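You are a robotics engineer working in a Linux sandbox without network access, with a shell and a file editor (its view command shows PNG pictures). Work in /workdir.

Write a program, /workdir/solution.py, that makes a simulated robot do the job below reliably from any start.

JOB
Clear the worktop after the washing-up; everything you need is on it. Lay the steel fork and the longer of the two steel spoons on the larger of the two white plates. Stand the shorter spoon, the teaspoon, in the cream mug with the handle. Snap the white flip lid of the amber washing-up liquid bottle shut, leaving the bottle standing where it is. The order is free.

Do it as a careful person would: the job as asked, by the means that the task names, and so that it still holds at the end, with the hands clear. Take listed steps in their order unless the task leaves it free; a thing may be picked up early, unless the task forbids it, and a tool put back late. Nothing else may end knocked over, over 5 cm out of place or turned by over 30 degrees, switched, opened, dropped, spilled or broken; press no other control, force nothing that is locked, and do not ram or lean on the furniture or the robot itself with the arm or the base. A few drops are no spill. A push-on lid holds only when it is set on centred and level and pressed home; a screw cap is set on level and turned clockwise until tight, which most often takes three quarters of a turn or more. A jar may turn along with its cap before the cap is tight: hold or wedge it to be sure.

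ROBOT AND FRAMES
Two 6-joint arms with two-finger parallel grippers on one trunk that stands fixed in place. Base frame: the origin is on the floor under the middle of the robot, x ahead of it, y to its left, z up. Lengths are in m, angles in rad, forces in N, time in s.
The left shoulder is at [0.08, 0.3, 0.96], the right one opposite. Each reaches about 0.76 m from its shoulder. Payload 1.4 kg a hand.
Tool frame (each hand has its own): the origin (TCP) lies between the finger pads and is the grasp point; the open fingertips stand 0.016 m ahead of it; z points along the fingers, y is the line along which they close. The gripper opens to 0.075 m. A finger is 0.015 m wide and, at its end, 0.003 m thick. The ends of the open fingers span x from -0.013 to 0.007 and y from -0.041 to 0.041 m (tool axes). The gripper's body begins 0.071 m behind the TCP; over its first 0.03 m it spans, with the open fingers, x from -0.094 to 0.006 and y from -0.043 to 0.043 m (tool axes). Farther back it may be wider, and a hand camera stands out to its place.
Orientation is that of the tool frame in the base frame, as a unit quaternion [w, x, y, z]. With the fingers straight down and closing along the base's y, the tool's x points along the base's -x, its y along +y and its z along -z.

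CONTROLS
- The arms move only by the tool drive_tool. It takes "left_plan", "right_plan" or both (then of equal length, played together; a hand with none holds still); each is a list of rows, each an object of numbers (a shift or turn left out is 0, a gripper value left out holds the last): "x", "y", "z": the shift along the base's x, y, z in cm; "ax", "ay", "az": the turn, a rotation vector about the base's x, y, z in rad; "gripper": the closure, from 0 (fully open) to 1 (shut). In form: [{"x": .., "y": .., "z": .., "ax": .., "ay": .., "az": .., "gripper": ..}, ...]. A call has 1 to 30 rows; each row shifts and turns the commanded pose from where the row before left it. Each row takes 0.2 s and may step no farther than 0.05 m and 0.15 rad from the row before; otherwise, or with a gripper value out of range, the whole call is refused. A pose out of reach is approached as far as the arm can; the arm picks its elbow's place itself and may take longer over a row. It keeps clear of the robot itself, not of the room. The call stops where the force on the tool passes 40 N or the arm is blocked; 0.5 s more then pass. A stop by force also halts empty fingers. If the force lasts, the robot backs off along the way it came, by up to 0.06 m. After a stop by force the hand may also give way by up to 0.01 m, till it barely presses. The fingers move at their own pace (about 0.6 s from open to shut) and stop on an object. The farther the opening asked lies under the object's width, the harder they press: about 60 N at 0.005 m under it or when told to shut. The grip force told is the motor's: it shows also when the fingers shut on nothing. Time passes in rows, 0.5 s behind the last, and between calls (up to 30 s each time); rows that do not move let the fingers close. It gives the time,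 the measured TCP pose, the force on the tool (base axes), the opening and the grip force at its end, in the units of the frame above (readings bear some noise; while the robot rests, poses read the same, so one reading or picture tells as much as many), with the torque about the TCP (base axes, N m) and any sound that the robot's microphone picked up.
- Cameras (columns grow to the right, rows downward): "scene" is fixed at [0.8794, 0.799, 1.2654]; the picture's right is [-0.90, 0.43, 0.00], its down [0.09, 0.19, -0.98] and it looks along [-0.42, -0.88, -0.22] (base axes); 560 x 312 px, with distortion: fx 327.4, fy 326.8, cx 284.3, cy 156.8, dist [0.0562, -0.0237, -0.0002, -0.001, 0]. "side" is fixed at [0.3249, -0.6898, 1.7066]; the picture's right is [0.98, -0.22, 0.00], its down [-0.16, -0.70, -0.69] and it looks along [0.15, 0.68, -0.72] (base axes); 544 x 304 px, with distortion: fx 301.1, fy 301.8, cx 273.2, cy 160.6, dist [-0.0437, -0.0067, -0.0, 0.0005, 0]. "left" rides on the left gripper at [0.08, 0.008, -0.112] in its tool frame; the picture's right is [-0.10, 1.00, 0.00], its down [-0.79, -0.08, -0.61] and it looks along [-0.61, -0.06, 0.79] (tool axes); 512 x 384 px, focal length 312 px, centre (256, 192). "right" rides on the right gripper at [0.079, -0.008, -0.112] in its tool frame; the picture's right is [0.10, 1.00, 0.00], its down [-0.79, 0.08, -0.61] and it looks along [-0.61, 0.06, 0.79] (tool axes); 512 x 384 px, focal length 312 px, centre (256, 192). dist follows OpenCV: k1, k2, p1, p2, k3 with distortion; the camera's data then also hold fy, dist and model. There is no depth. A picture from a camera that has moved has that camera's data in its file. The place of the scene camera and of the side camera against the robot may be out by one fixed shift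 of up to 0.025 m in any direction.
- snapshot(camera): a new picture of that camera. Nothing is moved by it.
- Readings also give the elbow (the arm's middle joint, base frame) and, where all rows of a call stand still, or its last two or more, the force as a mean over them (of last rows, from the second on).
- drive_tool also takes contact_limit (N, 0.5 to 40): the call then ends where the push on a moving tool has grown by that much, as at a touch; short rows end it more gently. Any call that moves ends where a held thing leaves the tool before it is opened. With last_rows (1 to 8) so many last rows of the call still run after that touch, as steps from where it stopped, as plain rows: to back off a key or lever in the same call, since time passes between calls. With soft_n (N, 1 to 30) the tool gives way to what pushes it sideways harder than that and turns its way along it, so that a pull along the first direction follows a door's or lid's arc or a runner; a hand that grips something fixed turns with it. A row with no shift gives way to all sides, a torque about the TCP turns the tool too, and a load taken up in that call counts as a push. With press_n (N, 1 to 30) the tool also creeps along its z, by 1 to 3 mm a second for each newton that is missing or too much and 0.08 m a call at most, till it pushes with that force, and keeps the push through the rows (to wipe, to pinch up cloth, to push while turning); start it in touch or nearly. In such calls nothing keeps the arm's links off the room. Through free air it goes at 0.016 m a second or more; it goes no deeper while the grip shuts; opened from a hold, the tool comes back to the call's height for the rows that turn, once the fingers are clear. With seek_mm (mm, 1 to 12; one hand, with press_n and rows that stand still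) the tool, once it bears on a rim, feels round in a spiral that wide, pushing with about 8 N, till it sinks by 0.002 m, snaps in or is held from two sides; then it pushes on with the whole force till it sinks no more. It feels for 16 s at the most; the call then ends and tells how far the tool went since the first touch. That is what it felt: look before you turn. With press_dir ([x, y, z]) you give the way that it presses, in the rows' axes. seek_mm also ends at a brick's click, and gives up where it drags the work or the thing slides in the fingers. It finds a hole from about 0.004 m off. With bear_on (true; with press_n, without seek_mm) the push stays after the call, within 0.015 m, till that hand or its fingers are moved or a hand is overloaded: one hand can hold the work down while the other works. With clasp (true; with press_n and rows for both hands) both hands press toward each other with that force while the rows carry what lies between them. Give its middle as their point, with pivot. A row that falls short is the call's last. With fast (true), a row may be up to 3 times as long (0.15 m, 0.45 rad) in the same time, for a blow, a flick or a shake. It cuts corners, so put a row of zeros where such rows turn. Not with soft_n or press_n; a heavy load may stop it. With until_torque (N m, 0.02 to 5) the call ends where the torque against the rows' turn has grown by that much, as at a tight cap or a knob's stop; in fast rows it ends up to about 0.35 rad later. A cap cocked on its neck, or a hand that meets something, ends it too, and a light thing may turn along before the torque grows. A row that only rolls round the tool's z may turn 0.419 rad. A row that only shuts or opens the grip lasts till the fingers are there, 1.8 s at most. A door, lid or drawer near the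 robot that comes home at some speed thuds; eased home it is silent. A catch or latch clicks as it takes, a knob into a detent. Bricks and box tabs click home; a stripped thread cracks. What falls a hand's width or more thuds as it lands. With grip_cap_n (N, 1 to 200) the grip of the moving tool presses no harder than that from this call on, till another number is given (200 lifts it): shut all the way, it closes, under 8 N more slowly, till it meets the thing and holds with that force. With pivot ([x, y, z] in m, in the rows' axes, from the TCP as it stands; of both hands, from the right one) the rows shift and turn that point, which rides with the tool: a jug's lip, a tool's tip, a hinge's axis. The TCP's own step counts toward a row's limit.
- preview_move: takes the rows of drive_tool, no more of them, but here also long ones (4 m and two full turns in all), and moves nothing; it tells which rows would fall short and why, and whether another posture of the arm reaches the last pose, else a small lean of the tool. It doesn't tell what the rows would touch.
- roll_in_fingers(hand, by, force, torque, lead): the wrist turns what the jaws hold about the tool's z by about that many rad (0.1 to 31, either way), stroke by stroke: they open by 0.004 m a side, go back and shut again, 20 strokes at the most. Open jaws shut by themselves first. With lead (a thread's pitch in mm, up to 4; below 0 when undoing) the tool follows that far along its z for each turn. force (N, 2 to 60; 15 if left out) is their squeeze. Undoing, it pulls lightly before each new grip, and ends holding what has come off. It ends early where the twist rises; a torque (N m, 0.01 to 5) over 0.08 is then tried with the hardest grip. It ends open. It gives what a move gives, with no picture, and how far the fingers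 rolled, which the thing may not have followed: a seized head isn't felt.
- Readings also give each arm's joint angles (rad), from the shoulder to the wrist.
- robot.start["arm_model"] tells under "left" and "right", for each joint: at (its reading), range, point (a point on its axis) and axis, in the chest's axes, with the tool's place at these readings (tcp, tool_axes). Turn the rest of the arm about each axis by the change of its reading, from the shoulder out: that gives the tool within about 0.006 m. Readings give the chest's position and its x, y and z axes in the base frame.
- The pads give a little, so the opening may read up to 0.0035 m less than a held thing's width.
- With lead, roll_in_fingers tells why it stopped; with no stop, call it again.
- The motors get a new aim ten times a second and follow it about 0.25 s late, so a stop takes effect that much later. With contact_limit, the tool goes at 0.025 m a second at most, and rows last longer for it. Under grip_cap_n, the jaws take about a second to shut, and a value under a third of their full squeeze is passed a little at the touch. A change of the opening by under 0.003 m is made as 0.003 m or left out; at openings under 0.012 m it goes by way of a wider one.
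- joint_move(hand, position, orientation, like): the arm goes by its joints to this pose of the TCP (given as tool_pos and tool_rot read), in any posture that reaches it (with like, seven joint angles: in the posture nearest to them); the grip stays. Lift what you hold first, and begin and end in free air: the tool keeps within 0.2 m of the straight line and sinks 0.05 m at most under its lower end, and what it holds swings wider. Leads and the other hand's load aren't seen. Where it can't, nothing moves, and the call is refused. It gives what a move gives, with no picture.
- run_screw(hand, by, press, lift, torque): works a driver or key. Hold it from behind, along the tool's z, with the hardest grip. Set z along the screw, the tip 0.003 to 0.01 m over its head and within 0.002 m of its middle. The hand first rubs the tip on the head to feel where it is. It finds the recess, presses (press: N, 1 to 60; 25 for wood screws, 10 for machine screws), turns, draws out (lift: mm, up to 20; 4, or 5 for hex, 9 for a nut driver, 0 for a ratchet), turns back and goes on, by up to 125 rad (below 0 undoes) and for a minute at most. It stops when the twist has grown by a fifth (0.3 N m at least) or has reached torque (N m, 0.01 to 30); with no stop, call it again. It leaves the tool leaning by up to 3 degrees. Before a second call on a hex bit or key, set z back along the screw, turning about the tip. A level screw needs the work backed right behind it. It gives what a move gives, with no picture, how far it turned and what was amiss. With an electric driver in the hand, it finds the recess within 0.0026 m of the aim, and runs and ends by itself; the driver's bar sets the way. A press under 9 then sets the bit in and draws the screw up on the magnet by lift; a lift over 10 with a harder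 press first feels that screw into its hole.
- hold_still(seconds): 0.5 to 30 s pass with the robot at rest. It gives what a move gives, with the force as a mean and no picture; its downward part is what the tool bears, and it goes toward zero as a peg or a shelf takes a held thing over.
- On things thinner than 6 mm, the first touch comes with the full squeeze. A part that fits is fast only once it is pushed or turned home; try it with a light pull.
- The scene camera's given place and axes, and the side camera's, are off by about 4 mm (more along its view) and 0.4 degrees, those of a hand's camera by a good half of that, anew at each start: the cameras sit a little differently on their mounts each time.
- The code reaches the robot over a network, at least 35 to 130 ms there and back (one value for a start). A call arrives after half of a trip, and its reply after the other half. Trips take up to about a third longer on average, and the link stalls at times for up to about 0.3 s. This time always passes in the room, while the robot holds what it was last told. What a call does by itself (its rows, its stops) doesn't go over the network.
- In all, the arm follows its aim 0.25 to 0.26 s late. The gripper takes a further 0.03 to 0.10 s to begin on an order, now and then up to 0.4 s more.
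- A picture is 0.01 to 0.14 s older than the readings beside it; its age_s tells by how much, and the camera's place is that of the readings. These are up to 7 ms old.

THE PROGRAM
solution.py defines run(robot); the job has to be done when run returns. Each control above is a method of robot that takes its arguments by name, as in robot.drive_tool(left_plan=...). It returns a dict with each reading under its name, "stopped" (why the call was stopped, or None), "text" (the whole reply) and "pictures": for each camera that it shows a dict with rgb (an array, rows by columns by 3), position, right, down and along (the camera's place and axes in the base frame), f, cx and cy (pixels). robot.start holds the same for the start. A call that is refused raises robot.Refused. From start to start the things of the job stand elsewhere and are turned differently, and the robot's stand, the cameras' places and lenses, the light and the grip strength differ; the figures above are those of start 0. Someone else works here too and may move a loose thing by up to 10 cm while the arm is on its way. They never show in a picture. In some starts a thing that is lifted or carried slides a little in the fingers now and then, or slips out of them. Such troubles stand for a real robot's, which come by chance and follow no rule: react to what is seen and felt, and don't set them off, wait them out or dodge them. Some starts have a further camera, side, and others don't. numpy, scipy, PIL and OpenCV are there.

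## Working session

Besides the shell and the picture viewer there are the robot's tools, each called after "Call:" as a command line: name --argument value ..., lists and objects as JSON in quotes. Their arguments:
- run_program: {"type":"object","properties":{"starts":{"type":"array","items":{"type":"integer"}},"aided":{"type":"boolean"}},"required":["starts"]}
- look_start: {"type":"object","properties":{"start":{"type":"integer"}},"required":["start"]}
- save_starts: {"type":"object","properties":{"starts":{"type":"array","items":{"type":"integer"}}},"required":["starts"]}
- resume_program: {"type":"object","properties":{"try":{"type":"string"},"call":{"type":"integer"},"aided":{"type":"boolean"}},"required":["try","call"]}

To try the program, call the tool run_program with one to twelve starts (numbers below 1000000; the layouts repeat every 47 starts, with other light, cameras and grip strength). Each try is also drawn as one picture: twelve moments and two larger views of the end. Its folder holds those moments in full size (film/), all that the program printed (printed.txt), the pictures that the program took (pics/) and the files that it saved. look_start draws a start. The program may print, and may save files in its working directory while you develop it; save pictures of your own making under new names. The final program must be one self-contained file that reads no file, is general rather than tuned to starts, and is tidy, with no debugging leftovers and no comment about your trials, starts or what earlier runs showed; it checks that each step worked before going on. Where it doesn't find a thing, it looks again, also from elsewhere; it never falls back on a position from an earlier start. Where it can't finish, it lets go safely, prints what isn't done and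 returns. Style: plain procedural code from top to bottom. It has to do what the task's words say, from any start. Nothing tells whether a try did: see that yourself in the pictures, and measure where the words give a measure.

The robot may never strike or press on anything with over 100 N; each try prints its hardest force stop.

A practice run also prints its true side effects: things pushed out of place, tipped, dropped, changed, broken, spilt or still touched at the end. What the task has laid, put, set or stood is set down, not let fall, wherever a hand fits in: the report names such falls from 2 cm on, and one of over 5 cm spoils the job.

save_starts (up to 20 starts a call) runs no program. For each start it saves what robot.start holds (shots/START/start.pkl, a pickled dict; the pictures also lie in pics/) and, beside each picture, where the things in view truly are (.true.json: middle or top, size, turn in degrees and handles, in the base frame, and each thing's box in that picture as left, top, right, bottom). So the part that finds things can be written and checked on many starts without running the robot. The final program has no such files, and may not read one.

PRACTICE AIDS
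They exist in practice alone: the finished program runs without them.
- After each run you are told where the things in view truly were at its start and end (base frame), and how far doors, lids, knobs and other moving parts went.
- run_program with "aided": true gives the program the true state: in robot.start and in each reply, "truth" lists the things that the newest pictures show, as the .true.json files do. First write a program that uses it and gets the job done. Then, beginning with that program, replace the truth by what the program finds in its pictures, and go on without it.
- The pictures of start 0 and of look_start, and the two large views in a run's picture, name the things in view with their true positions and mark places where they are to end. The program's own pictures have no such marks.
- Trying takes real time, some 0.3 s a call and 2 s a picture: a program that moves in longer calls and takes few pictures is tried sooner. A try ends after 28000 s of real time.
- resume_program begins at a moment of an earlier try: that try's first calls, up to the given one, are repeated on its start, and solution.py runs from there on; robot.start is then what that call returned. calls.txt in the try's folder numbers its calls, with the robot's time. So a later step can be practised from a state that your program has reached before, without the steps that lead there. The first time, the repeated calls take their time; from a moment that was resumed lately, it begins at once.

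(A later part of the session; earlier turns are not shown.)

```bash
cd /workdir; cat > summ.py <<'E'
import json,glob,pickle,sys,os
import numpy as np
for s in sorted(int(x) for x in os.listdir('shots')):
    T={}
    for f in glob.glob(f'shots/{s}/pics/*.true.json'):
        for t in json.load(open(f))['things']:
            if 'centre' in t: T[t['name']]=t
    st=pickle.load(open(f'shots/{s}/start.pkl','rb'))
    print('==',s,list(st['pictures']),st['pictures']['scene']['position'],st['pictures']['scene']['rgb'].shape, st['pictures'].get('side',{}).get('position'),st['chest position'],st['left_tool_pos'],st['right_tool_pos'])
    for n,t in sorted(T.items()):
        if 'drawer' in n or 'trigger' in n or 'door' in n: continue
        print('   ',n,t['centre'],t.get('size'),t.get('yaw'),t.get('foot_top_z'),t.get('handles'),t.get('axis',''),t.get('pivot',''),t.get('now',''))
E
python3 summ.py
```

```text
== 0 ['scene', 'right', 'left', 'side'] [0.8794 0.799  1.2654] (312, 560, 3) [ 0.3249 -0.6898  1.7066] [-0.0, -0.0, 0.9601] [0.3061, 0.3022, 0.8846] [0.3065, -0.2981, 0.8843]
    dinner plate [0.5, 0.067, 0.912] [0.27, 0.266, 0.025] -90.0 [0.9, 0.925] None   
    flip lid of the washing-up liquid [0.694, 0.012, 1.113] None None None [[0.698, 0.007, 1.13]] [-0.77, -0.63, 0.0] [0.693, 0.013, 1.096] 70.0
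    fork [0.525, 0.301, 0.911] [0.195, 0.025, 0.022] -90.0 [0.9, 0.922] [[0.525, 0.328, 0.907]]   
    mug [0.5, -0.414, 0.947] [0.116, 0.078, 0.095] -96.0 [0.9, 0.995] [[0.495, -0.467, 0.955]]   
    side plate [0.71, 0.455, 0.91] [0.2, 0.197, 0.02] -90.0 [0.9, 0.92] None   
    sponge [0.71, 0.14, 0.916] None None None None   
    spoon [0.49, 0.33, 0.909] [0.189, 0.039, 0.018] -90.0 [0.9, 0.918] [[0.49, 0.356, 0.908]]   
    spray bottle [0.5, 0.503, 1.035] [0.111, 0.058, 0.27] -90.0 [0.9, 1.17] None   
    teaspoon [0.449, -0.167, 0.907] [0.14, 0.029, 0.014] -21.0 [0.9, 0.914] [[0.431, -0.16, 0.907]]   
== 1 ['scene', 'right', 'left', 'side'] [ 0.6691 -0.866   1.2803] (312, 560, 3) [0.9564 0.4042 1.7476] [0.0001, 0.0002, 0.9598] [0.3023, 0.3, 0.8895] [0.3058, -0.3026, 0.8842]
    dinner plate [0.5, 0.017, 0.912] [0.27, 0.266, 0.025] -90.0 [0.9, 0.925] None   
    flip lid of the washing-up liquid [0.741, -0.091, 1.113] None None None [[0.745, -0.085, 1.13]] [0.81, -0.59, 0.0] [0.741, -0.092, 1.096] 70.0
    fork [0.525, 0.251, 0.911] [0.195, 0.025, 0.022] -90.0 [0.9, 0.922] [[0.525, 0.278, 0.907]]   
    mug [0.574, -0.377, 0.947] [0.116, 0.078, 0.095] -111.0 [0.9, 0.995] [[0.555, -0.427, 0.955]]   
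    side plate [0.71, 0.405, 0.91] [0.2, 0.197, 0.02] -90.0 [0.9, 0.92] None   
    spoon [0.425, 0.271, 0.909] [0.189, 0.039, 0.018] -89.0 [0.9, 0.918] [[0.424, 0.297, 0.908]]   
    spray bottle [0.5, 0.453, 1.035] [0.111, 0.058, 0.27] -90.0 [0.9, 1.17] None   
    teaspoon [0.423, -0.242, 0.907] [0.14, 0.029, 0.014] -62.0 [0.9, 0.914] [[0.414, -0.225, 0.907]]   
== 2 ['scene', 'right', 'left', 'side'] [ 0.5103 -0.949   1.4233] (312, 560, 3) [ 0.6444 -0.9865  2.0072] [-0.0, 0.0001, 0.96] [0.3032, 0.3019, 1.0321] [0.2381, -0.4604, 1.0341]
    dinner plate [0.439, 0.001, 0.912] [0.27, 0.266, 0.025] -180.0 [0.9, 0.925] None   
    flip lid of the washing-up liquid [0.679, -0.024, 1.113] None None None [[0.673, -0.024, 1.13]] [0.09, 1.0, 0.0] [0.681, -0.024, 1.096] 70.0
    fork [0.441, 0.251, 0.911] [0.195, 0.025, 0.022] -86.0 [0.9, 0.922] [[0.439, 0.278, 0.907]]   
    mug [0.485, -0.49, 0.947] [0.116, 0.078, 0.095] -101.0 [0.9, 0.995] [[0.475, -0.542, 0.955]]   
    side plate [0.66, 0.405, 0.91] [0.2, 0.197, 0.02] -90.0 [0.9, 0.92] None   
    sponge [0.66, 0.09, 0.916] None None None None   
    spoon [0.337, 0.297, 0.909] [0.189, 0.039, 0.018] -91.0 [0.9, 0.918] [[0.337, 0.323, 0.908]]   
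    spray bottle [0.45, 0.453, 1.035] [0.111, 0.058, 0.27] -90.0 [0.9, 1.17] None   
    teaspoon [0.401, -0.2, 0.907] [0.14, 0.029, 0.014] 178.0 [0.9, 0.914] [[0.42, -0.201, 0.907]]   
== 3 ['scene', 'right', 'left', 'side'] [ 0.8669 -1.2101  1.5264] (312, 560, 3) [0.9803 0.3632 1.7126] [0.0002, -0.0001, 0.96] [0.3084, 0.2982, 0.886] [0.3064, -0.3022, 0.8844]
    dinner plate [0.5, -0.133, 0.912] [0.27, 0.266, 0.025] -90.0 [0.9, 0.925] None   
    flip lid of the washing-up liquid [0.714, -0.183, 1.113] None None None [[0.715, -0.189, 1.13]] [-0.99, -0.15, 0.0] [0.714, -0.181, 1.096] 70.0
    fork [0.562, 0.116, 0.911] [0.195, 0.025, 0.022] -86.0 [0.9, 0.922] [[0.56, 0.143, 0.907]]   
    mug [0.493, -0.458, 0.947] [0.116, 0.078, 0.095] -56.0 [0.9, 0.995] [[0.523, -0.502, 0.955]]   
    side plate [0.71, 0.255, 0.91] [0.2, 0.197, 0.02] -90.0 [0.9, 0.92] None   
    spoon [0.42, 0.124, 0.909] [0.189, 0.039, 0.018] 94.0 [0.9, 0.918] [[0.422, 0.098, 0.908]]   
    spray bottle [0.5, 0.303, 1.035] [0.111, 0.058, 0.27] -90.0 [0.9, 1.17] None   
    teaspoon [0.452, -0.324, 0.907] [0.14, 0.029, 0.014] 163.0 [0.9, 0.914] [[0.471, -0.33, 0.907]]   
    washing-up liquid [0.716, -0.197, 0.997] [0.078, 0.053, 0.195] 9.0 [0.9, 1.095] None   
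== 4 ['scene', 'right', 'left', 'side'] [ 0.5396 -0.8349  1.3515] (312, 560, 3) [ 0.3802 -0.4631  1.8635] [-0.0001, -0.0001, 0.9598] [0.3066, 0.3013, 0.8852] [0.307, -0.3005, 0.8846]
    dinner plate [0.55, 0.067, 0.912] [0.27, 0.266, 0.025] -90.0 [0.9, 0.925] None   
    flip lid of the washing-up liquid [0.724, -0.018, 1.113] None None None [[0.73, -0.016, 1.13]] [0.37, -0.93, 0.0] [0.722, -0.019, 1.096] 70.0
    fork [0.575, 0.301, 0.911] [0.195, 0.025, 0.022] -90.0 [0.9, 0.922] [[0.575, 0.328, 0.907]]   
    mug [0.589, -0.336, 0.947] [0.116, 0.078, 0.095] -130.0 [0.9, 0.995] [[0.555, -0.377, 0.955]]   
    spoon [0.54, 0.33, 0.909] [0.189, 0.039, 0.018] -90.0 [0.9, 0.918] [[0.54, 0.356, 0.908]]   
    spray bottle [0.55, 0.503, 1.035] [0.111, 0.058, 0.27] -90.0 [0.9, 1.17] None   
    teaspoon [0.585, -0.14, 0.907] [0.14, 0.029, 0.014] 138.0 [0.9, 0.914] [[0.6, -0.153, 0.907]]   
== 5 ['scene', 'right', 'left', 'side'] [ 0.6778 -1.0002  1.2731] (312, 560, 3) [0.8963 0.5426 2.1928] [-0.0, 0.0001, 0.9602] [0.3054, 0.3024, 0.8855] [0.3071, -0.3025, 0.8849]
    dinner plate [0.5, -0.033, 0.912] [0.27, 0.266, 0.025] -90.0 [0.9, 0.925] None   
    flip lid of the washing-up liquid [0.706, -0.079, 1.113] None None None [[0.708, -0.085, 1.13]] [-0.98, -0.18, 0.0] [0.706, -0.077, 1.096] 70.0
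    fork [0.569, 0.24, 0.911] [0.195, 0.025, 0.022] -97.0 [0.9, 0.922] [[0.572, 0.267, 0.907]]   
    mug [0.548, -0.521, 0.947] [0.116, 0.078, 0.095] -42.0 [0.9, 0.995] [[0.588, -0.557, 0.955]]   
    side plate [0.71, 0.355, 0.91] [0.2, 0.197, 0.02] -90.0 [0.9, 0.92] None   
    spoon [0.397, 0.283, 0.909] [0.189, 0.039, 0.018] -79.0 [0.9, 0.918] [[0.392, 0.309, 0.908]]   
    spray bottle [0.5, 0.403, 1.035] [0.111, 0.058, 0.27] -90.0 [0.9, 1.17] None   
    teaspoon [0.547, -0.253, 0.907] [0.14, 0.029, 0.014] -98.0 [0.9, 0.914] [[0.55, -0.234, 0.907]]   
== 6 ['scene', 'right', 'left', 'side'] [ 0.6638 -0.8447  1.4235] (312, 560, 3) [0.7685 0.5959 1.646 ] [0.0, 0.0001, 0.96] [0.3022, 0.3002, 0.8931] [0.306, -0.3025, 0.8844]
    dinner plate [0.452, -0.074, 0.912] [0.27, 0.266, 0.025] -90.0 [0.9, 0.925] None   
    flip lid of the washing-up liquid [0.756, -0.065, 1.113] None None None [[0.75, -0.065, 1.13]] [-0.02, 1.0, 0.0] [0.758, -0.065, 1.096] 70.0
    fork [0.627, 0.2, 0.911] [0.195, 0.025, 0.022] 7.0 [0.9, 0.922] [[0.6, 0.197, 0.907]]   
    mug [0.552, -0.347, 0.947] [0.116, 0.078, 0.095] -67.0 [0.9, 0.995] [[0.574, -0.397, 0.955]]   
    side plate [0.71, 0.355, 0.91] [0.2, 0.197, 0.02] -90.0 [0.9, 0.92] None   
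    spoon [0.446, 0.21, 0.909] [0.189, 0.039, 0.018] -100.0 [0.9, 0.918] [[0.45, 0.236, 0.908]]   
    spray bottle [0.5, 0.403, 1.035] [0.111, 0.058, 0.27] -90.0 [0.9, 1.17] None   
    teaspoon [0.41, -0.341, 0.907] [0.14, 0.029, 0.014] -38.0 [0.9, 0.914] [[0.395, -0.329, 0.907]]   
== 7 ['scene', 'right', 'left', 'side'] [ 0.9863 -0.7193  1.4496] (312, 560, 3) [ 0.9167 -0.3369  1.8977] [0.0, -0.0, 0.9602] [0.2675, 0.4662, 0.8855] [0.3076, -0.3001, 0.8846]
    dinner plate [0.471, 0.012, 0.912] [0.27, 0.266, 0.025] -179.0 [0.9, 0.925] None   
    flip lid of the washing-up liquid [0.687, -0.041, 1.113] None None None [[0.693, -0.044, 1.13]] [-0.58, -0.81, 0.0] [0.686, -0.04, 1.096] 70.0
    fork [0.418, 0.325, 0.911] [0.195, 0.025, 0.022] 90.0 [0.9, 0.922] [[0.418, 0.298, 0.907]]   
    mug [0.526, -0.387, 0.947] [0.116, 0.078, 0.095] 127.0 [0.9, 0.995] [[0.494, -0.344, 0.955]]   
    side plate [0.71, 0.405, 0.91] [0.2, 0.197, 0.02] -90.0 [0.9, 0.92] None   
    spoon [0.49, 0.28, 0.909] [0.189, 0.039, 0.018] -90.0 [0.9, 0.918] [[0.49, 0.306, 0.908]]   
    spray bottle [0.5, 0.453, 1.035] [0.111, 0.058, 0.27] -90.0 [0.9, 1.17] None   
    teaspoon [0.441, -0.203, 0.907] [0.14, 0.029, 0.014] 129.0 [0.9, 0.914] [[0.453, -0.218, 0.907]]   
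== 8 ['scene', 'right', 'left', 'side'] [ 0.9908 -0.7014  1.4699] (312, 560, 3) [ 0.4939 -0.6149  1.8357] [0.0001, 0.0, 0.96] [0.307, 0.2991, 0.8847] [0.3053, -0.3003, 0.8842]
    dinner plate [0.5, 0.017, 0.912] [0.27, 0.266, 0.025] -90.0 [0.9, 0.925] None   
    flip lid of the washing-up liquid [0.762, -0.086, 1.113] None None None [[0.761, -0.093, 1.13]] [-1.0, 0.04, 0.0] [0.762, -0.085, 1.096] 70.0
    fork [0.565, 0.283, 0.911] [0.195, 0.025, 0.022] 88.0 [0.9, 0.922] [[0.564, 0.256, 0.907]]   
    mug [0.475, -0.42, 0.947] [0.116, 0.078, 0.095] 147.0 [0.9, 0.995] [[0.43, -0.392, 0.955]]   
    side plate [0.71, 0.405, 0.91] [0.2, 0.197, 0.02] -90.0 [0.9, 0.92] None   
    spoon [0.49, 0.28, 0.909] [0.189, 0.039, 0.018] -90.0 [0.9, 0.918] [[0.49, 0.306, 0.908]]   
    spray bottle [0.5, 0.453, 1.035] [0.111, 0.058, 0.27] -90.0 [0.9, 1.17] None   
    teaspoon [0.423, -0.218, 0.907] [0.14, 0.029, 0.014] 96.0 [0.9, 0.914] [[0.425, -0.237, 0.907]]   
== 9 ['scene', 'right', 'left', 'side'] [0.8759 0.8172 1.4612] (312, 560, 3) [ 0.795  -0.7092  1.6525] [-0.0, 0.0001, 0.96] [0.2411, 0.4901, 1.0325] [0.2386, -0.4611, 1.0343]
    dinner plate [0.45, 0.117, 0.912] [0.27, 0.266, 0.025] -90.0 [0.9, 0.925] None   
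    flip lid of the washing-up liquid [0.685, 0.068, 1.113] None None None [[0.679, 0.072, 1.13]] [0.6, 0.8, 0.0] [0.686, 0.067, 1.096] 70.0
    fork [0.475, 0.351, 0.911] [0.195, 0.025, 0.022] -90.0 [0.9, 0.922] [[0.475, 0.378, 0.907]]   
    mug [0.493, -0.361, 0.947] [0.116, 0.078, 0.095] 87.0 [0.9, 0.995] [[0.496, -0.308, 0.955]]   
    side plate [0.66, 0.505, 0.91] [0.2, 0.197, 0.02] -90.0 [0.9, 0.92] None   
    spoon [0.44, 0.38, 0.909] [0.189, 0.039, 0.018] -90.0 [0.9, 0.918] [[0.44, 0.406, 0.908]]   
    spray bottle [0.45, 0.553, 1.035] [0.111, 0.058, 0.27] -90.0 [0.9, 1.17] None   
    teaspoon [0.486, -0.156, 0.907] [0.14, 0.029, 0.014] -135.0 [0.9, 0.914] [[0.5, -0.142, 0.907]]   
== 10 ['scene', 'right', 'left', 'side'] [ 0.7909 -0.7996  1.4095] (312, 560, 3) [0.7773 0.6562 1.888 ] [0.0001, 0.0001, 0.96] [0.2909, 0.5672, 0.8877] [0.2935, -0.3787, 0.8843]
    dinner plate [0.476, 0.101, 0.912] [0.27, 0.266, 0.025] 180.0 [0.9, 0.925] None   
    flip lid of the washing-up liquid [0.725, 0.043, 1.113] None None None [[0.72, 0.047, 1.13]] [0.55, 0.84, 0.0] [0.726, 0.042, 1.096] 70.0
    fork [0.525, 0.351, 0.911] [0.195, 0.025, 0.022] -90.0 [0.9, 0.922] [[0.525, 0.378, 0.907]]   
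    mug [0.415, -0.28, 0.947] [0.116, 0.078, 0.095] 147.0 [0.9, 0.995] [[0.37, -0.251, 0.955]]   
    side plate [0.71, 0.505, 0.91] [0.2, 0.197, 0.02] -90.0 [0.9, 0.92] None   
    spoon [0.404, 0.47, 0.909] [0.189, 0.039, 0.018] 100.0 [0.9, 0.918] [[0.409, 0.444, 0.908]]   
    spray bottle [0.5, 0.553, 1.035] [0.111, 0.058, 0.27] -90.0 [0.9, 1.17] None   
    teaspoon [0.544, -0.121, 0.907] [0.14, 0.029, 0.014] 58.0 [0.9, 0.914] [[0.534, -0.137, 0.907]]   
== 11 ['scene', 'right', 'left', 'side'] [0.9491 1.0843 1.562 ] (312, 560, 3) [ 0.1235 -0.455   1.8941] [0.0, 0.0001, 0.9602] [0.3059, 0.3022, 1.0333] [0.2376, -0.4612, 1.0344]
    dinner plate [0.5, 0.067, 0.912] [0.27, 0.266, 0.025] -90.0 [0.9, 0.925] None   
    flip lid of the washing-up liquid [0.729, 0.02, 1.113] None None None [[0.725, 0.015, 1.13]] [-0.77, 0.63, 0.0] [0.73, 0.021, 1.096] 70.0
    fork [0.525, 0.301, 0.911] [0.195, 0.025, 0.022] -90.0 [0.9, 0.922] [[0.525, 0.328, 0.907]]   
    mug [0.43, -0.327, 0.947] [0.116, 0.078, 0.095] -73.0 [0.9, 0.995] [[0.446, -0.378, 0.955]]   
    spoon [0.49, 0.33, 0.909] [0.189, 0.039, 0.018] -90.0 [0.9, 0.918] [[0.49, 0.356, 0.908]]   
    spray bottle [0.5, 0.503, 1.035] [0.111, 0.058, 0.27] -90.0 [0.9, 1.17] None   
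    teaspoon [0.451, -0.195, 0.907] [0.14, 0.029, 0.014] -180.0 [0.9, 0.914] [[0.47, -0.195, 0.907]]   
== 12 ['scene', 'right', 'left', 'side'] [1.0222 0.6741 1.3344] (312, 560, 3) [0.5294 0.5533 1.8247] [0.0002, -0.0001, 0.96] [0.309, 0.2989, 0.8853] [0.3067, -0.3006, 0.8844]
    dinner plate [0.55, 0.017, 0.912] [0.27, 0.266, 0.025] -90.0 [0.9, 0.925] None   
    flip lid of the washing-up liquid [0.757, -0.088, 1.113] None None None [[0.754, -0.083, 1.13]] [0.86, 0.51, 0.0] [0.758, -0.09, 1.096] 70.0
    fork [0.609, 0.257, 0.911] [0.195, 0.025, 0.022] 170.0 [0.9, 0.922] [[0.636, 0.252, 0.907]]   
    mug [0.494, -0.38, 0.947] [0.116, 0.078, 0.095] -175.0 [0.9, 0.995] [[0.441, -0.385, 0.955]]   
    spoon [0.452, 0.304, 0.909] [0.189, 0.039, 0.018] -87.0 [0.9, 0.918] [[0.451, 0.33, 0.908]]   
    spray bottle [0.55, 0.453, 1.035] [0.111, 0.058, 0.27] -90.0 [0.9, 1.17] None   
    teaspoon [0.479, -0.22, 0.907] [0.14, 0.029, 0.014] 160.0 [0.9, 0.914] [[0.497, -0.227, 0.907]]   
== 13 ['scene', 'right', 'left', 'side'] [ 0.7537 -0.8145  1.4377] (312, 560, 3) [0.6708 0.7796 1.6469] [-0.0001, 0.0, 0.96] [0.3059, 0.2997, 0.8845] [0.2931, -0.3781, 0.8846]
    dinner plate [0.5, 0.067, 0.912] [0.27, 0.266, 0.025] -90.0 [0.9, 0.925] None   
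    flip lid of the washing-up liquid [0.723, -0.026, 1.113] None None None [[0.717, -0.023, 1.13]] [0.58, 0.81, 0.0] [0.724, -0.027, 1.096] 70.0
    fork [0.525, 0.301, 0.911] [0.195, 0.025, 0.022] -90.0 [0.9, 0.922] [[0.525, 0.328, 0.907]]   
    mug [0.426, -0.326, 0.947] [0.116, 0.078, 0.095] 129.0 [0.9, 0.995] [[0.392, -0.284, 0.955]]   
    side plate [0.71, 0.455, 0.91] [0.2, 0.197, 0.02] -90.0 [0.9, 0.92] None   
    sponge [0.71, 0.14, 0.916] None None None None   
    spoon [0.414, 0.338, 0.909] [0.189, 0.039, 0.018] -128.0 [0.9, 0.918] [[0.43, 0.359, 0.908]]   
    spray bottle [0.5, 0.503, 1.035] [0.111, 0.058, 0.27] -90.0 [0.9, 1.17] None   
    teaspoon [0.526, -0.129, 0.907] [0.14, 0.029, 0.014] 1.0 [0.9, 0.914] [[0.507, -0.129, 0.907]]   
== 14 ['scene', 'right', 'left', 'side'] [ 0.3853 -0.8153  1.328 ] (312, 560, 3) [ 0.723  -0.5433  1.7253] [0.0, 0.0, 0.96] [0.3063, 0.3001, 0.8856] [0.3069, -0.3025, 0.8845]
    dinner plate [0.5, 0.017, 0.912] [0.27, 0.266, 0.025] -90.0 [0.9, 0.925] None   
    flip lid of the washing-up liquid [0.692, -0.05, 1.113] None None None [[0.698, -0.047, 1.13]] [0.46, -0.89, 0.0] [0.691, -0.05, 1.096] 70.0
    fork [0.441, 0.291, 0.911] [0.195, 0.025, 0.022] -92.0 [0.9, 0.922] [[0.442, 0.318, 0.907]]   
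    mug [0.574, -0.235, 0.947] [0.116, 0.078, 0.095] -77.0 [0.9, 0.995] [[0.586, -0.288, 0.955]]   
    side plate [0.71, 0.405, 0.91] [0.2, 0.197, 0.02] -90.0 [0.9, 0.92] None   
    spoon [0.49, 0.28, 0.909] [0.189, 0.039, 0.018] -90.0 [0.9, 0.918] [[0.49, 0.306, 0.908]]   
    spray bottle [0.5, 0.453, 1.035] [0.111, 0.058, 0.27] -90.0 [0.9, 1.17] None   
    teaspoon [0.438, -0.332, 0.907] [0.14, 0.029, 0.014] -6.0 [0.9, 0.914] [[0.419, -0.33, 0.907]]   
== 15 ['scene', 'right', 'left', 'side'] [0.7627 0.8845 1.3149] (312, 560, 3) [0.4743 0.682  1.8106] [-0.0001, 0.0, 0.96] [0.2486, 0.4846, 1.0327] [0.2378, -0.4644, 1.035]
    dinner plate [0.45, 0.117, 0.912] [0.27, 0.266, 0.025] -90.0 [0.9, 0.925] None   
    flip lid of the washing-up liquid [0.69, 0.02, 1.113] None None None [[0.686, 0.015, 1.13]] [-0.78, 0.63, 0.0] [0.691, 0.021, 1.096] 70.0
    fork [0.475, 0.351, 0.911] [0.195, 0.025, 0.022] -90.0 [0.9, 0.922] [[0.475, 0.378, 0.907]]   
    mug [0.481, -0.296, 0.947] [0.116, 0.078, 0.095] 165.0 [0.9, 0.995] [[0.429, -0.282, 0.955]]   
    side plate [0.66, 0.505, 0.91] [0.2, 0.197, 0.02] -90.0 [0.9, 0.92] None   
    spoon [0.44, 0.38, 0.909] [0.189, 0.039, 0.018] -90.0 [0.9, 0.918] [[0.44, 0.406, 0.908]]   
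    spray bottle [0.45, 0.553, 1.035] [0.111, 0.058, 0.27] -90.0 [0.9, 1.17] None   
    teaspoon [0.456, -0.168, 0.907] [0.14, 0.029, 0.014] -143.0 [0.9, 0.914] [[0.472, -0.156, 0.907]]   
== 16 ['scene', 'right', 'left', 'side'] [ 0.5291 -0.8146  1.4798] (312, 560, 3) [0.5598 0.5406 1.8611] [-0.0, 0.0001, 0.9601] [0.3066, 0.3026, 0.8854] [0.3068, -0.2999, 0.8844]
    dinner plate [0.5, 0.067, 0.912] [0.27, 0.266, 0.025] -90.0 [0.9, 0.925] None   
    flip lid of the washing-up liquid [0.706, 0.001, 1.113] None None None [[0.7, 0.003, 1.13]] [0.28, 0.96, 0.0] [0.707, 0.0, 1.096] 70.0
    fork [0.635, 0.297, 0.911] [0.195, 0.025, 0.022] -163.0 [0.9, 0.922] [[0.661, 0.305, 0.907]]   
    mug [0.506, -0.372, 0.947] [0.116, 0.078, 0.095] -166.0 [0.9, 0.995] [[0.454, -0.386, 0.955]]   
    side plate [0.71, 0.455, 0.91] [0.2, 0.197, 0.02] -90.0 [0.9, 0.92] None   
    sponge [0.71, 0.14, 0.916] None None None None   
    spoon [0.443, 0.334, 0.909] [0.189, 0.039, 0.018] 84.0 [0.9, 0.918] [[0.44, 0.308, 0.908]]   
    spray bottle [0.5, 0.503, 1.035] [0.111, 0.058, 0.27] -90.0 [0.9, 1.17] None   
    teaspoon [0.513, -0.15, 0.907] [0.14, 0.029, 0.014] -113.0 [0.9, 0.914] [[0.52, -0.132, 0.907]]   
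== 17 ['scene', 'right', 'left', 'side'] [0.8988 0.7506 1.3494] (312, 560, 3) [ 0.7819 -1.0389  1.7634] [0.0, -0.0, 0.9601] [0.3056, 0.298, 0.8861] [0.3065, -0.2999, 0.8847]
    dinner plate [0.47, 0.031, 0.912] [0.27, 0.266, 0.025] 97.0 [0.9, 0.925] None   
    flip lid of the washing-up liquid [0.704, 0.041, 1.113] None None None [[0.706, 0.035, 1.13]] [-0.95, -0.32, 0.0] [0.704, 0.042, 1.096] 70.0
    fork [0.525, 0.301, 0.911] [0.195, 0.025, 0.022] -90.0 [0.9, 0.922] [[0.525, 0.328, 0.907]]   
    mug [0.496, -0.397, 0.947] [0.116, 0.078, 0.095] 9.0 [0.9, 0.995] [[0.549, -0.389, 0.955]]   
    side plate [0.71, 0.455, 0.91] [0.2, 0.197, 0.02] -90.0 [0.9, 0.92] None   
    sponge [0.71, 0.14, 0.916] None None None None   
    spoon [0.49, 0.33, 0.909] [0.189, 0.039, 0.018] -90.0 [0.9, 0.918] [[0.49, 0.356, 0.908]]   
    spray bottle [0.5, 0.503, 1.035] [0.111, 0.058, 0.27] -90.0 [0.9, 1.17] None   
    teaspoon [0.405, -0.24, 0.907] [0.14, 0.029, 0.014] -122.0 [0.9, 0.914] [[0.415, -0.224, 0.907]]   
== 18 ['scene', 'right', 'left', 'side'] [0.9891 0.6492 1.4552] (312, 560, 3) [ 0.5439 -0.8544  2.155 ] [-0.0001, -0.0001, 0.96] [0.3057, 0.2981, 0.8853] [0.3083, -0.2981, 0.8849]
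    dinner plate [0.514, -0.018, 0.912] [0.27, 0.266, 0.025] 169.0 [0.9, 0.925] None   
    flip lid of the washing-up liquid [0.746, -0.018, 1.113] None None None [[0.743, -0.012, 1.13]] [0.92, 0.4, 0.0] [0.746, -0.02, 1.096] 70.0
    fork [0.441, 0.265, 0.911] [0.195, 0.025, 0.022] 79.0 [0.9, 0.922] [[0.436, 0.238, 0.907]]   
    mug [0.615, -0.478, 0.947] [0.116, 0.078, 0.095] -34.0 [0.9, 0.995] [[0.659, -0.508, 0.955]]   
    spoon [0.569, 0.271, 0.909] [0.189, 0.039, 0.018] -78.0 [0.9, 0.918] [[0.563, 0.297, 0.908]]   
    spray bottle [0.55, 0.453, 1.035] [0.111, 0.058, 0.27] -90.0 [0.9, 1.17] None   
    teaspoon [0.505, -0.305, 0.907] [0.14, 0.029, 0.014] 68.0 [0.9, 0.914] [[0.498, -0.323, 0.907]]   
== 19 ['scene', 'right', 'left', 'side'] [-0.6183 -0.8678  1.352 ] (312, 560, 3) [ 0.814  -0.9067  1.6268] [-0.0001, -0.0002, 0.9599] [0.3089, 0.3007, 0.8859] [0.3069, -0.3019, 0.8844]
    dinner plate [0.5, -0.133, 0.912] [0.27, 0.266, 0.025] -90.0 [0.9, 0.925] None   
    flip lid of the washing-up liquid [0.759, -0.204, 1.113] None None None [[0.753, -0.205, 1.13]] [-0.05, 1.0, 0.0] [0.761, -0.204, 1.096] 70.0
    fork [0.42, 0.163, 0.911] [0.195, 0.025, 0.022] 80.0 [0.9, 0.922] [[0.415, 0.136, 0.907]]   
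    mug [0.503, -0.561, 0.947] [0.116, 0.078, 0.095] 110.0 [0.9, 0.995] [[0.484, -0.511, 0.955]]   
    side plate [0.71, 0.255, 0.91] [0.2, 0.197, 0.02] -90.0 [0.9, 0.92] None   
    spoon [0.49, 0.13, 0.909] [0.189, 0.039, 0.018] -90.0 [0.9, 0.918] [[0.49, 0.156, 0.908]]   
    spray bottle [0.5, 0.303, 1.035] [0.111, 0.058, 0.27] -90.0 [0.9, 1.17] None   
    teaspoon [0.408, -0.489, 0.907] [0.14, 0.029, 0.014] -96.0 [0.9, 0.914] [[0.41, -0.47, 0.907]]   
```

```bash
cd /workdir; mkdir -p v; cat > sheet.py <<'E'
import sys,cv2,numpy as np
def sheet(ims,cols,out,scale=1,labels=None):
    ims=[cv2.imread(i) if isinstance(i,str) else i for i in ims]
    ims=[cv2.resize(i,None,fx=scale,fy=scale,interpolation=cv2.INTER_CUBIC if scale>1 else cv2.INTER_AREA) for i in ims]
    h=max(i.shape[0] for i in ims);w=max(i.shape[1] for i in ims)
    rows=(len(ims)+cols-1)//cols
    S=np.zeros((rows*h,cols*w,3),np.uint8)
    for k,i in enumerate(ims):
        i=i.copy()
        if labels: cv2.putText(i,str(labels[k]),(3,14),0,.5,(0,255,255),1)
        S[k//cols*h:k//cols*h+i.shape[0],k%cols*w:k%cols*w+i.shape[1]]=i
    cv2.imwrite(out,S)
if __name__=='__main__':
    sheet(sys.argv[4:],int(sys.argv[2]),sys.argv[1],float(sys.argv[3]),[s.replace('shots/','').replace('pics/','')[-28:] for s in sys.argv[4:]])
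E
python3 sheet.py v/a.png 3 1 shots/{1,2,3,4,5,6,7,8,9,10,11,19}/pics/000_scene.png; python3 sheet.py v/b.png 3 1 shots/{1,2,3,4,5,6,7,8,9,10,11,19}/pics/000_side.png
```

```text
(no output)
```

View /workdir/v/a.png

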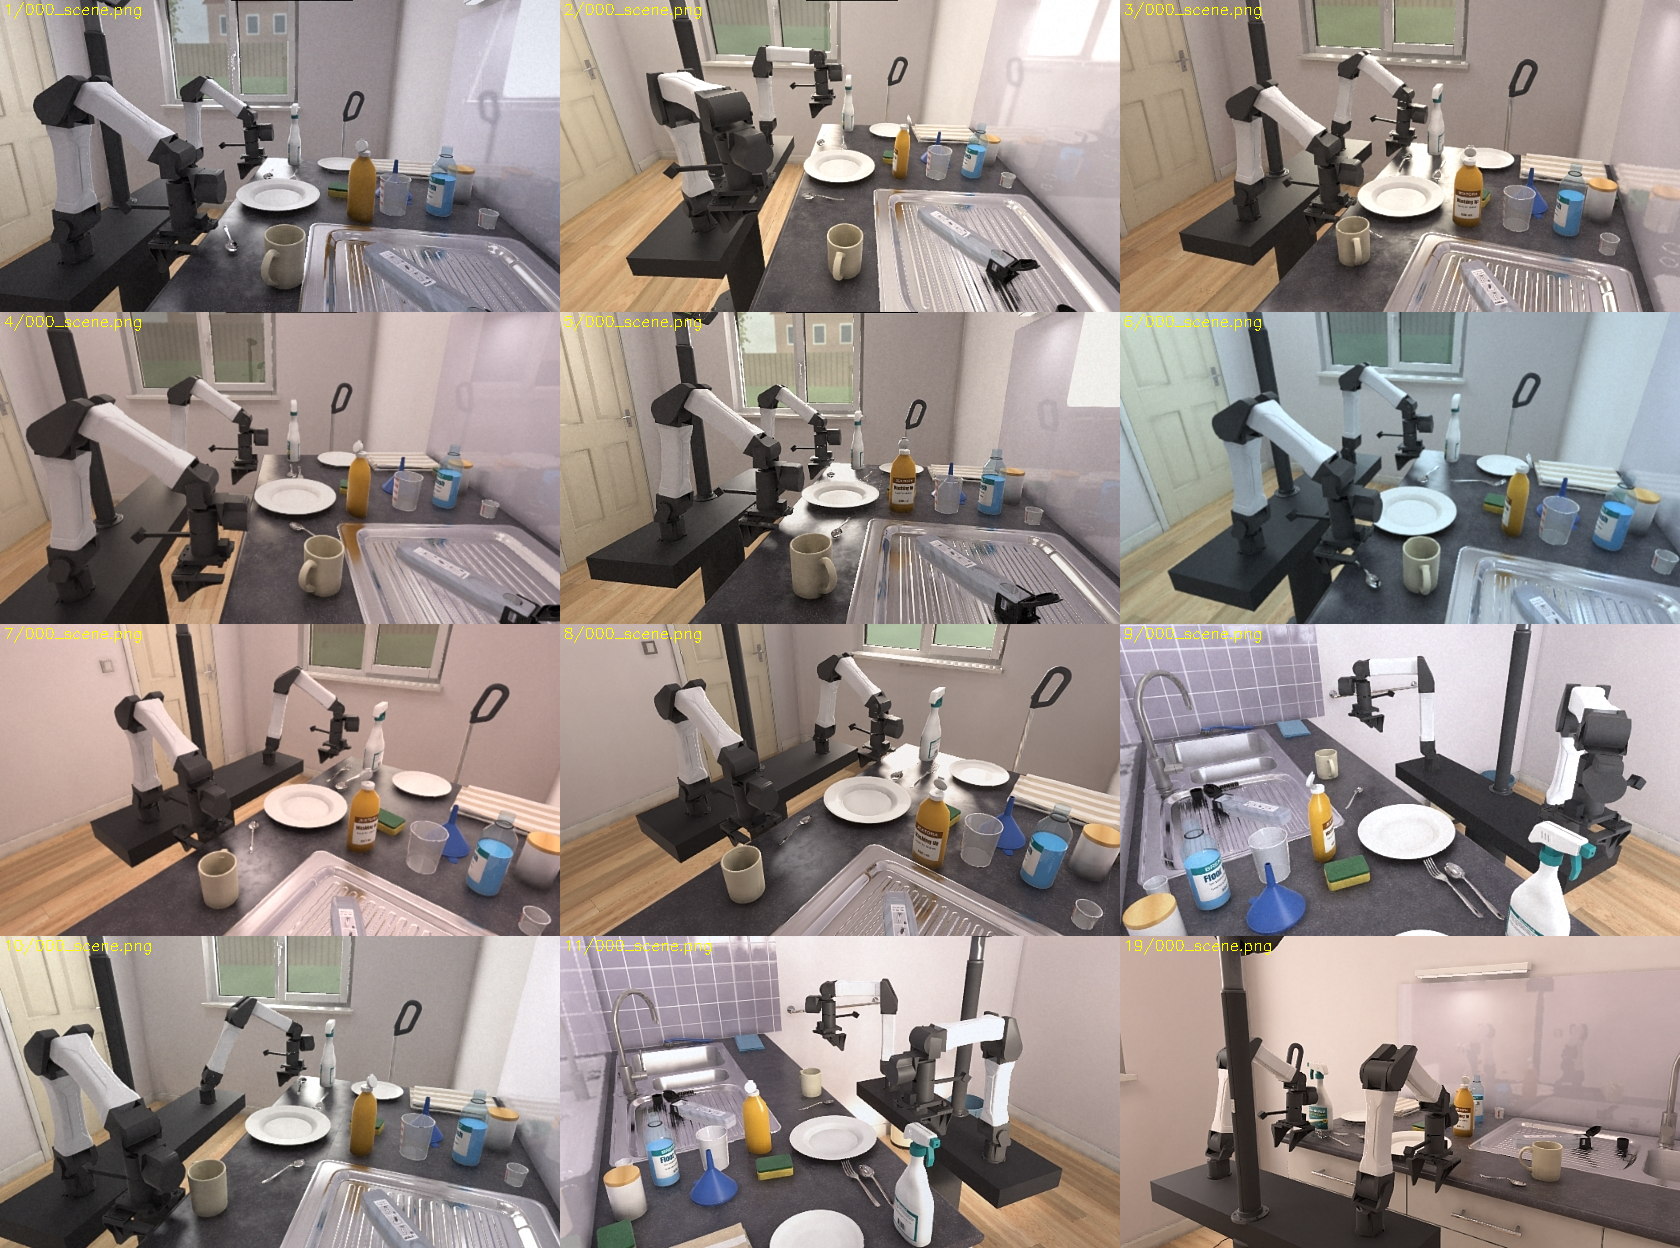

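View /workdir/v/b.png

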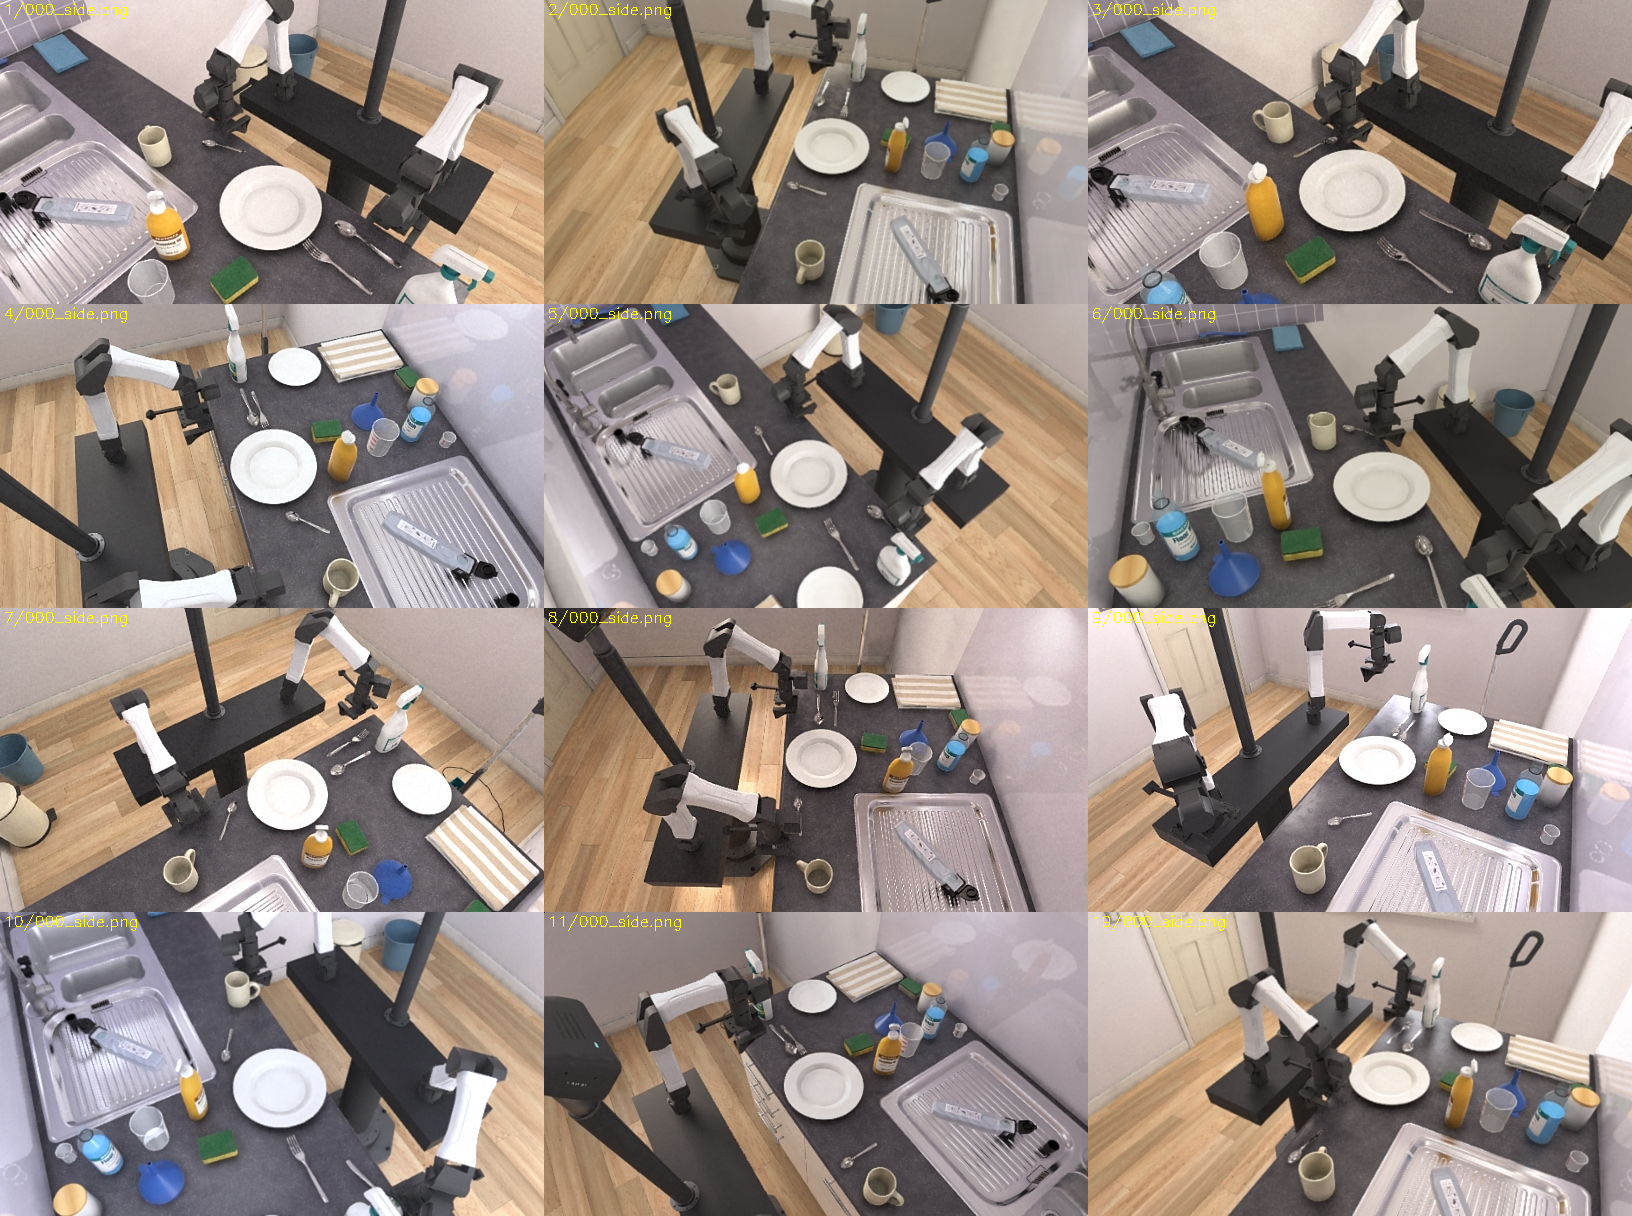

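Call:
save_starts --starts '[20,21,22,23,24,25,26,27,28,29,30,31,32,33,34,35,36]'

```text
shots/20: start.pkl, pics/000_scene.true.json, pics/000_right.true.json, pics/000_left.true.json, pics/000_side.true.json
shots/21: start.pkl, pics/000_scene.true.json, pics/000_right.true.json, pics/000_left.true.json, pics/000_side.true.json
shots/22: start.pkl, pics/000_scene.true.json, pics/000_right.true.json, pics/000_left.true.json, pics/000_side.true.json
shots/23: start.pkl, pics/000_scene.true.json, pics/000_right.true.json, pics/000_left.true.json, pics/000_side.true.json
shots/24: start.pkl, pics/000_scene.true.json, pics/000_right.true.json, pics/000_left.true.json, pics/000_side.true.json
shots/25: start.pkl, pics/000_scene.true.json, pics/000_right.true.json, pics/000_left.true.json, pics/000_side.true.json
shots/26: start.pkl, pics/000_scene.true.json, pics/000_right.true.json, pics/000_left.true.json, pics/000_side.true.json
shots/27: start.pkl, pics/000_scene.true.json, pics/000_right.true.json, pics/000_left.true.json, pics/000_side.true.json
shots/28: start.pkl, pics/000_scene.true.json, pics/000_right.true.json, pics/000_left.true.json, pics/000_side.true.json
shots/29: start.pkl, pics/000_scene.true.json, pics/000_right.true.json, pics/000_left.true.json, pics/000_side.true.json
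shots/30: start.pkl, pics/000_scene.true.json, pics/000_right.true.json, pics/000_left.true.json, pics/000_side.true.json
shots/31: start.pkl, pics/000_scene.true.json, pics/000_right.true.json, pics/000_left.true.json, pics/000_side.true.json
shots/32: start.pkl, pics/000_scene.true.json, pics/000_right.true.json, pics/000_left.true.json, pics/000_side.true.json
shots/33: start.pkl, pics/000_scene.true.json, pics/000_right.true.json, pics/000_left.true.json, pics/000_side.true.json
shots/34: start.pkl, pics/000_scene.true.json, pics/000_right.true.json, pics/000_left.true.json, pics/000_side.true.json
shots/35: start.pkl, pics/000_scene.true.json, pics/000_right.true.json, pics/000_left.true.json, pics/000_side.true.json
shots/36: start.pkl, pics/000_scene.true.json, pics/000_right.true.json, pics/000_left.true.json, pics/000_side.true.json
```

```bash
cd /workdir; cat > summ.py <<'E'
import json,glob,pickle,sys,os
import numpy as np
def things(s):
    T={}
    for f in glob.glob(f'shots/{s}/pics/*.true.json'):
        for t in json.load(open(f))['things']:
            if 'centre' in t: T[t['name']]=t
    return T
if __name__=='__main__':
  for s in sorted(int(x) for x in os.listdir('shots')):
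    if s<int(sys.argv[1]): continue
    T=things(s)
    st=pickle.load(open(f'shots/{s}/start.pkl','rb'))
    o=f"{s} {len(st['pictures'])} "
    for n,k in [('dinner plate','P'),('fork','F'),('spoon','S'),('teaspoon','T'),('mug','M'),('spray bottle','Sp'),('flip lid of the washing-up liquid','L')]:
        t=T.get(n)
        if t: o+=f"{k}({t['centre'][0]*100:.0f},{t['centre'][1]*100:.0f},{t.get('yaw',np.degrees(np.arctan2(*t.get('axis',[0,0])[1::-1]))):.0f}) "
    print(o,np.round(st['left_tool_pos'],2),np.round(st['right_tool_pos'],2),T.get('flip lid of the washing-up liquid',{}).get('now'))
E
python3 summ.py 20
```

```text
20 4 P(48,-2,90) F(66,18,23) S(46,23,55) T(50,-32,85) M(47,-47,-74) Sp(50,40,-90) L(74,-14,-34)  [0.31 0.3  0.88] [ 0.31 -0.3   0.88] 70.0
21 4 P(50,-3,-90) F(57,29,-93) S(38,28,91) T(42,-26,128) M(50,-41,19) Sp(50,40,-90) L(70,-9,26)  [0.31 0.3  0.88] [ 0.31 -0.3   0.88] 70.0
22 4 P(48,-5,-90) F(52,20,-90) S(49,23,-90) T(40,-29,51) M(56,-28,-56) Sp(50,40,-90) L(71,-9,6)  [0.31 0.3  0.89] [ 0.31 -0.3   0.88] 70.0
23 4 P(53,18,171) F(66,44,-5) S(44,50,-108) T(61,-5,-178) M(54,-20,115) Sp(55,65,-90) L(76,14,-29)  [0.31 0.3  0.88] [ 0.31 -0.3   0.88] 70.0
24 4 P(50,-3,-90) F(62,19,165) S(42,29,-88) T(50,-29,2) M(55,-46,-35) Sp(50,40,-90) L(75,-12,-80)  [0.31 0.3  0.88] [ 0.3  -0.3   0.88] 70.0
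25 4 P(45,22,-90) F(46,47,70) S(35,54,-115) T(45,-3,113) M(51,-21,165) Sp(45,65,-90) L(70,14,124)  [0.2  0.52 1.03] [ 0.24 -0.46  1.03] 70.0
26 4 P(50,-3,-90) F(41,23,112) S(50,24,97) T(52,-26,35) M(50,-47,-113) Sp(50,40,-90) L(74,-12,-82)  [0.31 0.3  0.89] [ 0.31 -0.3   0.88] 70.0
27 4 P(50,7,-90) F(46,28,-8) S(57,42,-90) T(41,-28,59) M(54,-31,-49) Sp(50,50,-90) L(74,1,144)  [0.3  0.3  0.89] [ 0.31 -0.3   0.88] 70.0
28 4 P(50,7,-90) F(52,30,-90) S(41,33,40) T(44,-23,-98) M(56,-21,32) Sp(50,50,-90) L(69,2,178)  [0.31 0.3  0.88] [ 0.31 -0.3   0.88] 70.0
29 4 P(50,7,-90) F(63,32,2) S(47,32,90) T(44,-16,-26) M(55,-42,-59) Sp(50,50,-90) L(73,0,-157)  [0.31 0.3  0.89] [ 0.31 -0.3   0.88] 70.0
30 4 P(50,12,-90) F(52,35,-90) S(43,42,-86) T(40,-10,-72) M(46,-26,171) Sp(50,55,-90) L(73,1,-26)  [0.3  0.56 0.89] [ 0.31 -0.3   0.88] 70.0
31 4 P(45,2,-90) F(54,22,180) S(33,33,-96) T(44,-18,-158) M(44,-40,113) Sp(45,45,-90) L(67,-4,-159)  [0.31 0.3  1.03] [ 0.24 -0.46  1.03] 70.0
32 4 P(51,2,-3) F(60,27,82) S(47,27,-101) T(50,-21,40) M(62,-36,2) Sp(55,45,-90) L(72,-3,36)  [0.31 0.3  0.88] [ 0.31 -0.3   0.88] 70.0
33 4 P(45,12,-90) F(48,35,-90) S(44,38,-90) T(40,-6,15) M(51,-31,-59) Sp(45,55,-90) L(64,-1,-1)  [0.24 0.49 1.03] [ 0.24 -0.46  1.03] 70.0
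34 4 P(50,17,-90) F(52,40,-90) S(44,43,-82) T(49,-6,55) M(53,-30,15) Sp(50,60,-90) L(73,9,-76)  [0.28 0.58 0.89] [ 0.31 -0.3   0.88] 70.0
35 4 P(45,22,-90) F(35,48,93) S(44,48,-90) T(36,-5,-67) M(50,-6,22) Sp(45,65,-90) L(70,10,51)  [0.31 0.3  1.03] [ 0.24 -0.46  1.03] 70.0
36 4 P(50,7,-90) F(60,28,12) S(41,40,86) T(42,-15,90) M(50,-41,-37) Sp(50,50,-90) L(73,-2,-67)  [0.31 0.3  0.88] [ 0.31 -0.3   0.88] 70.0
```

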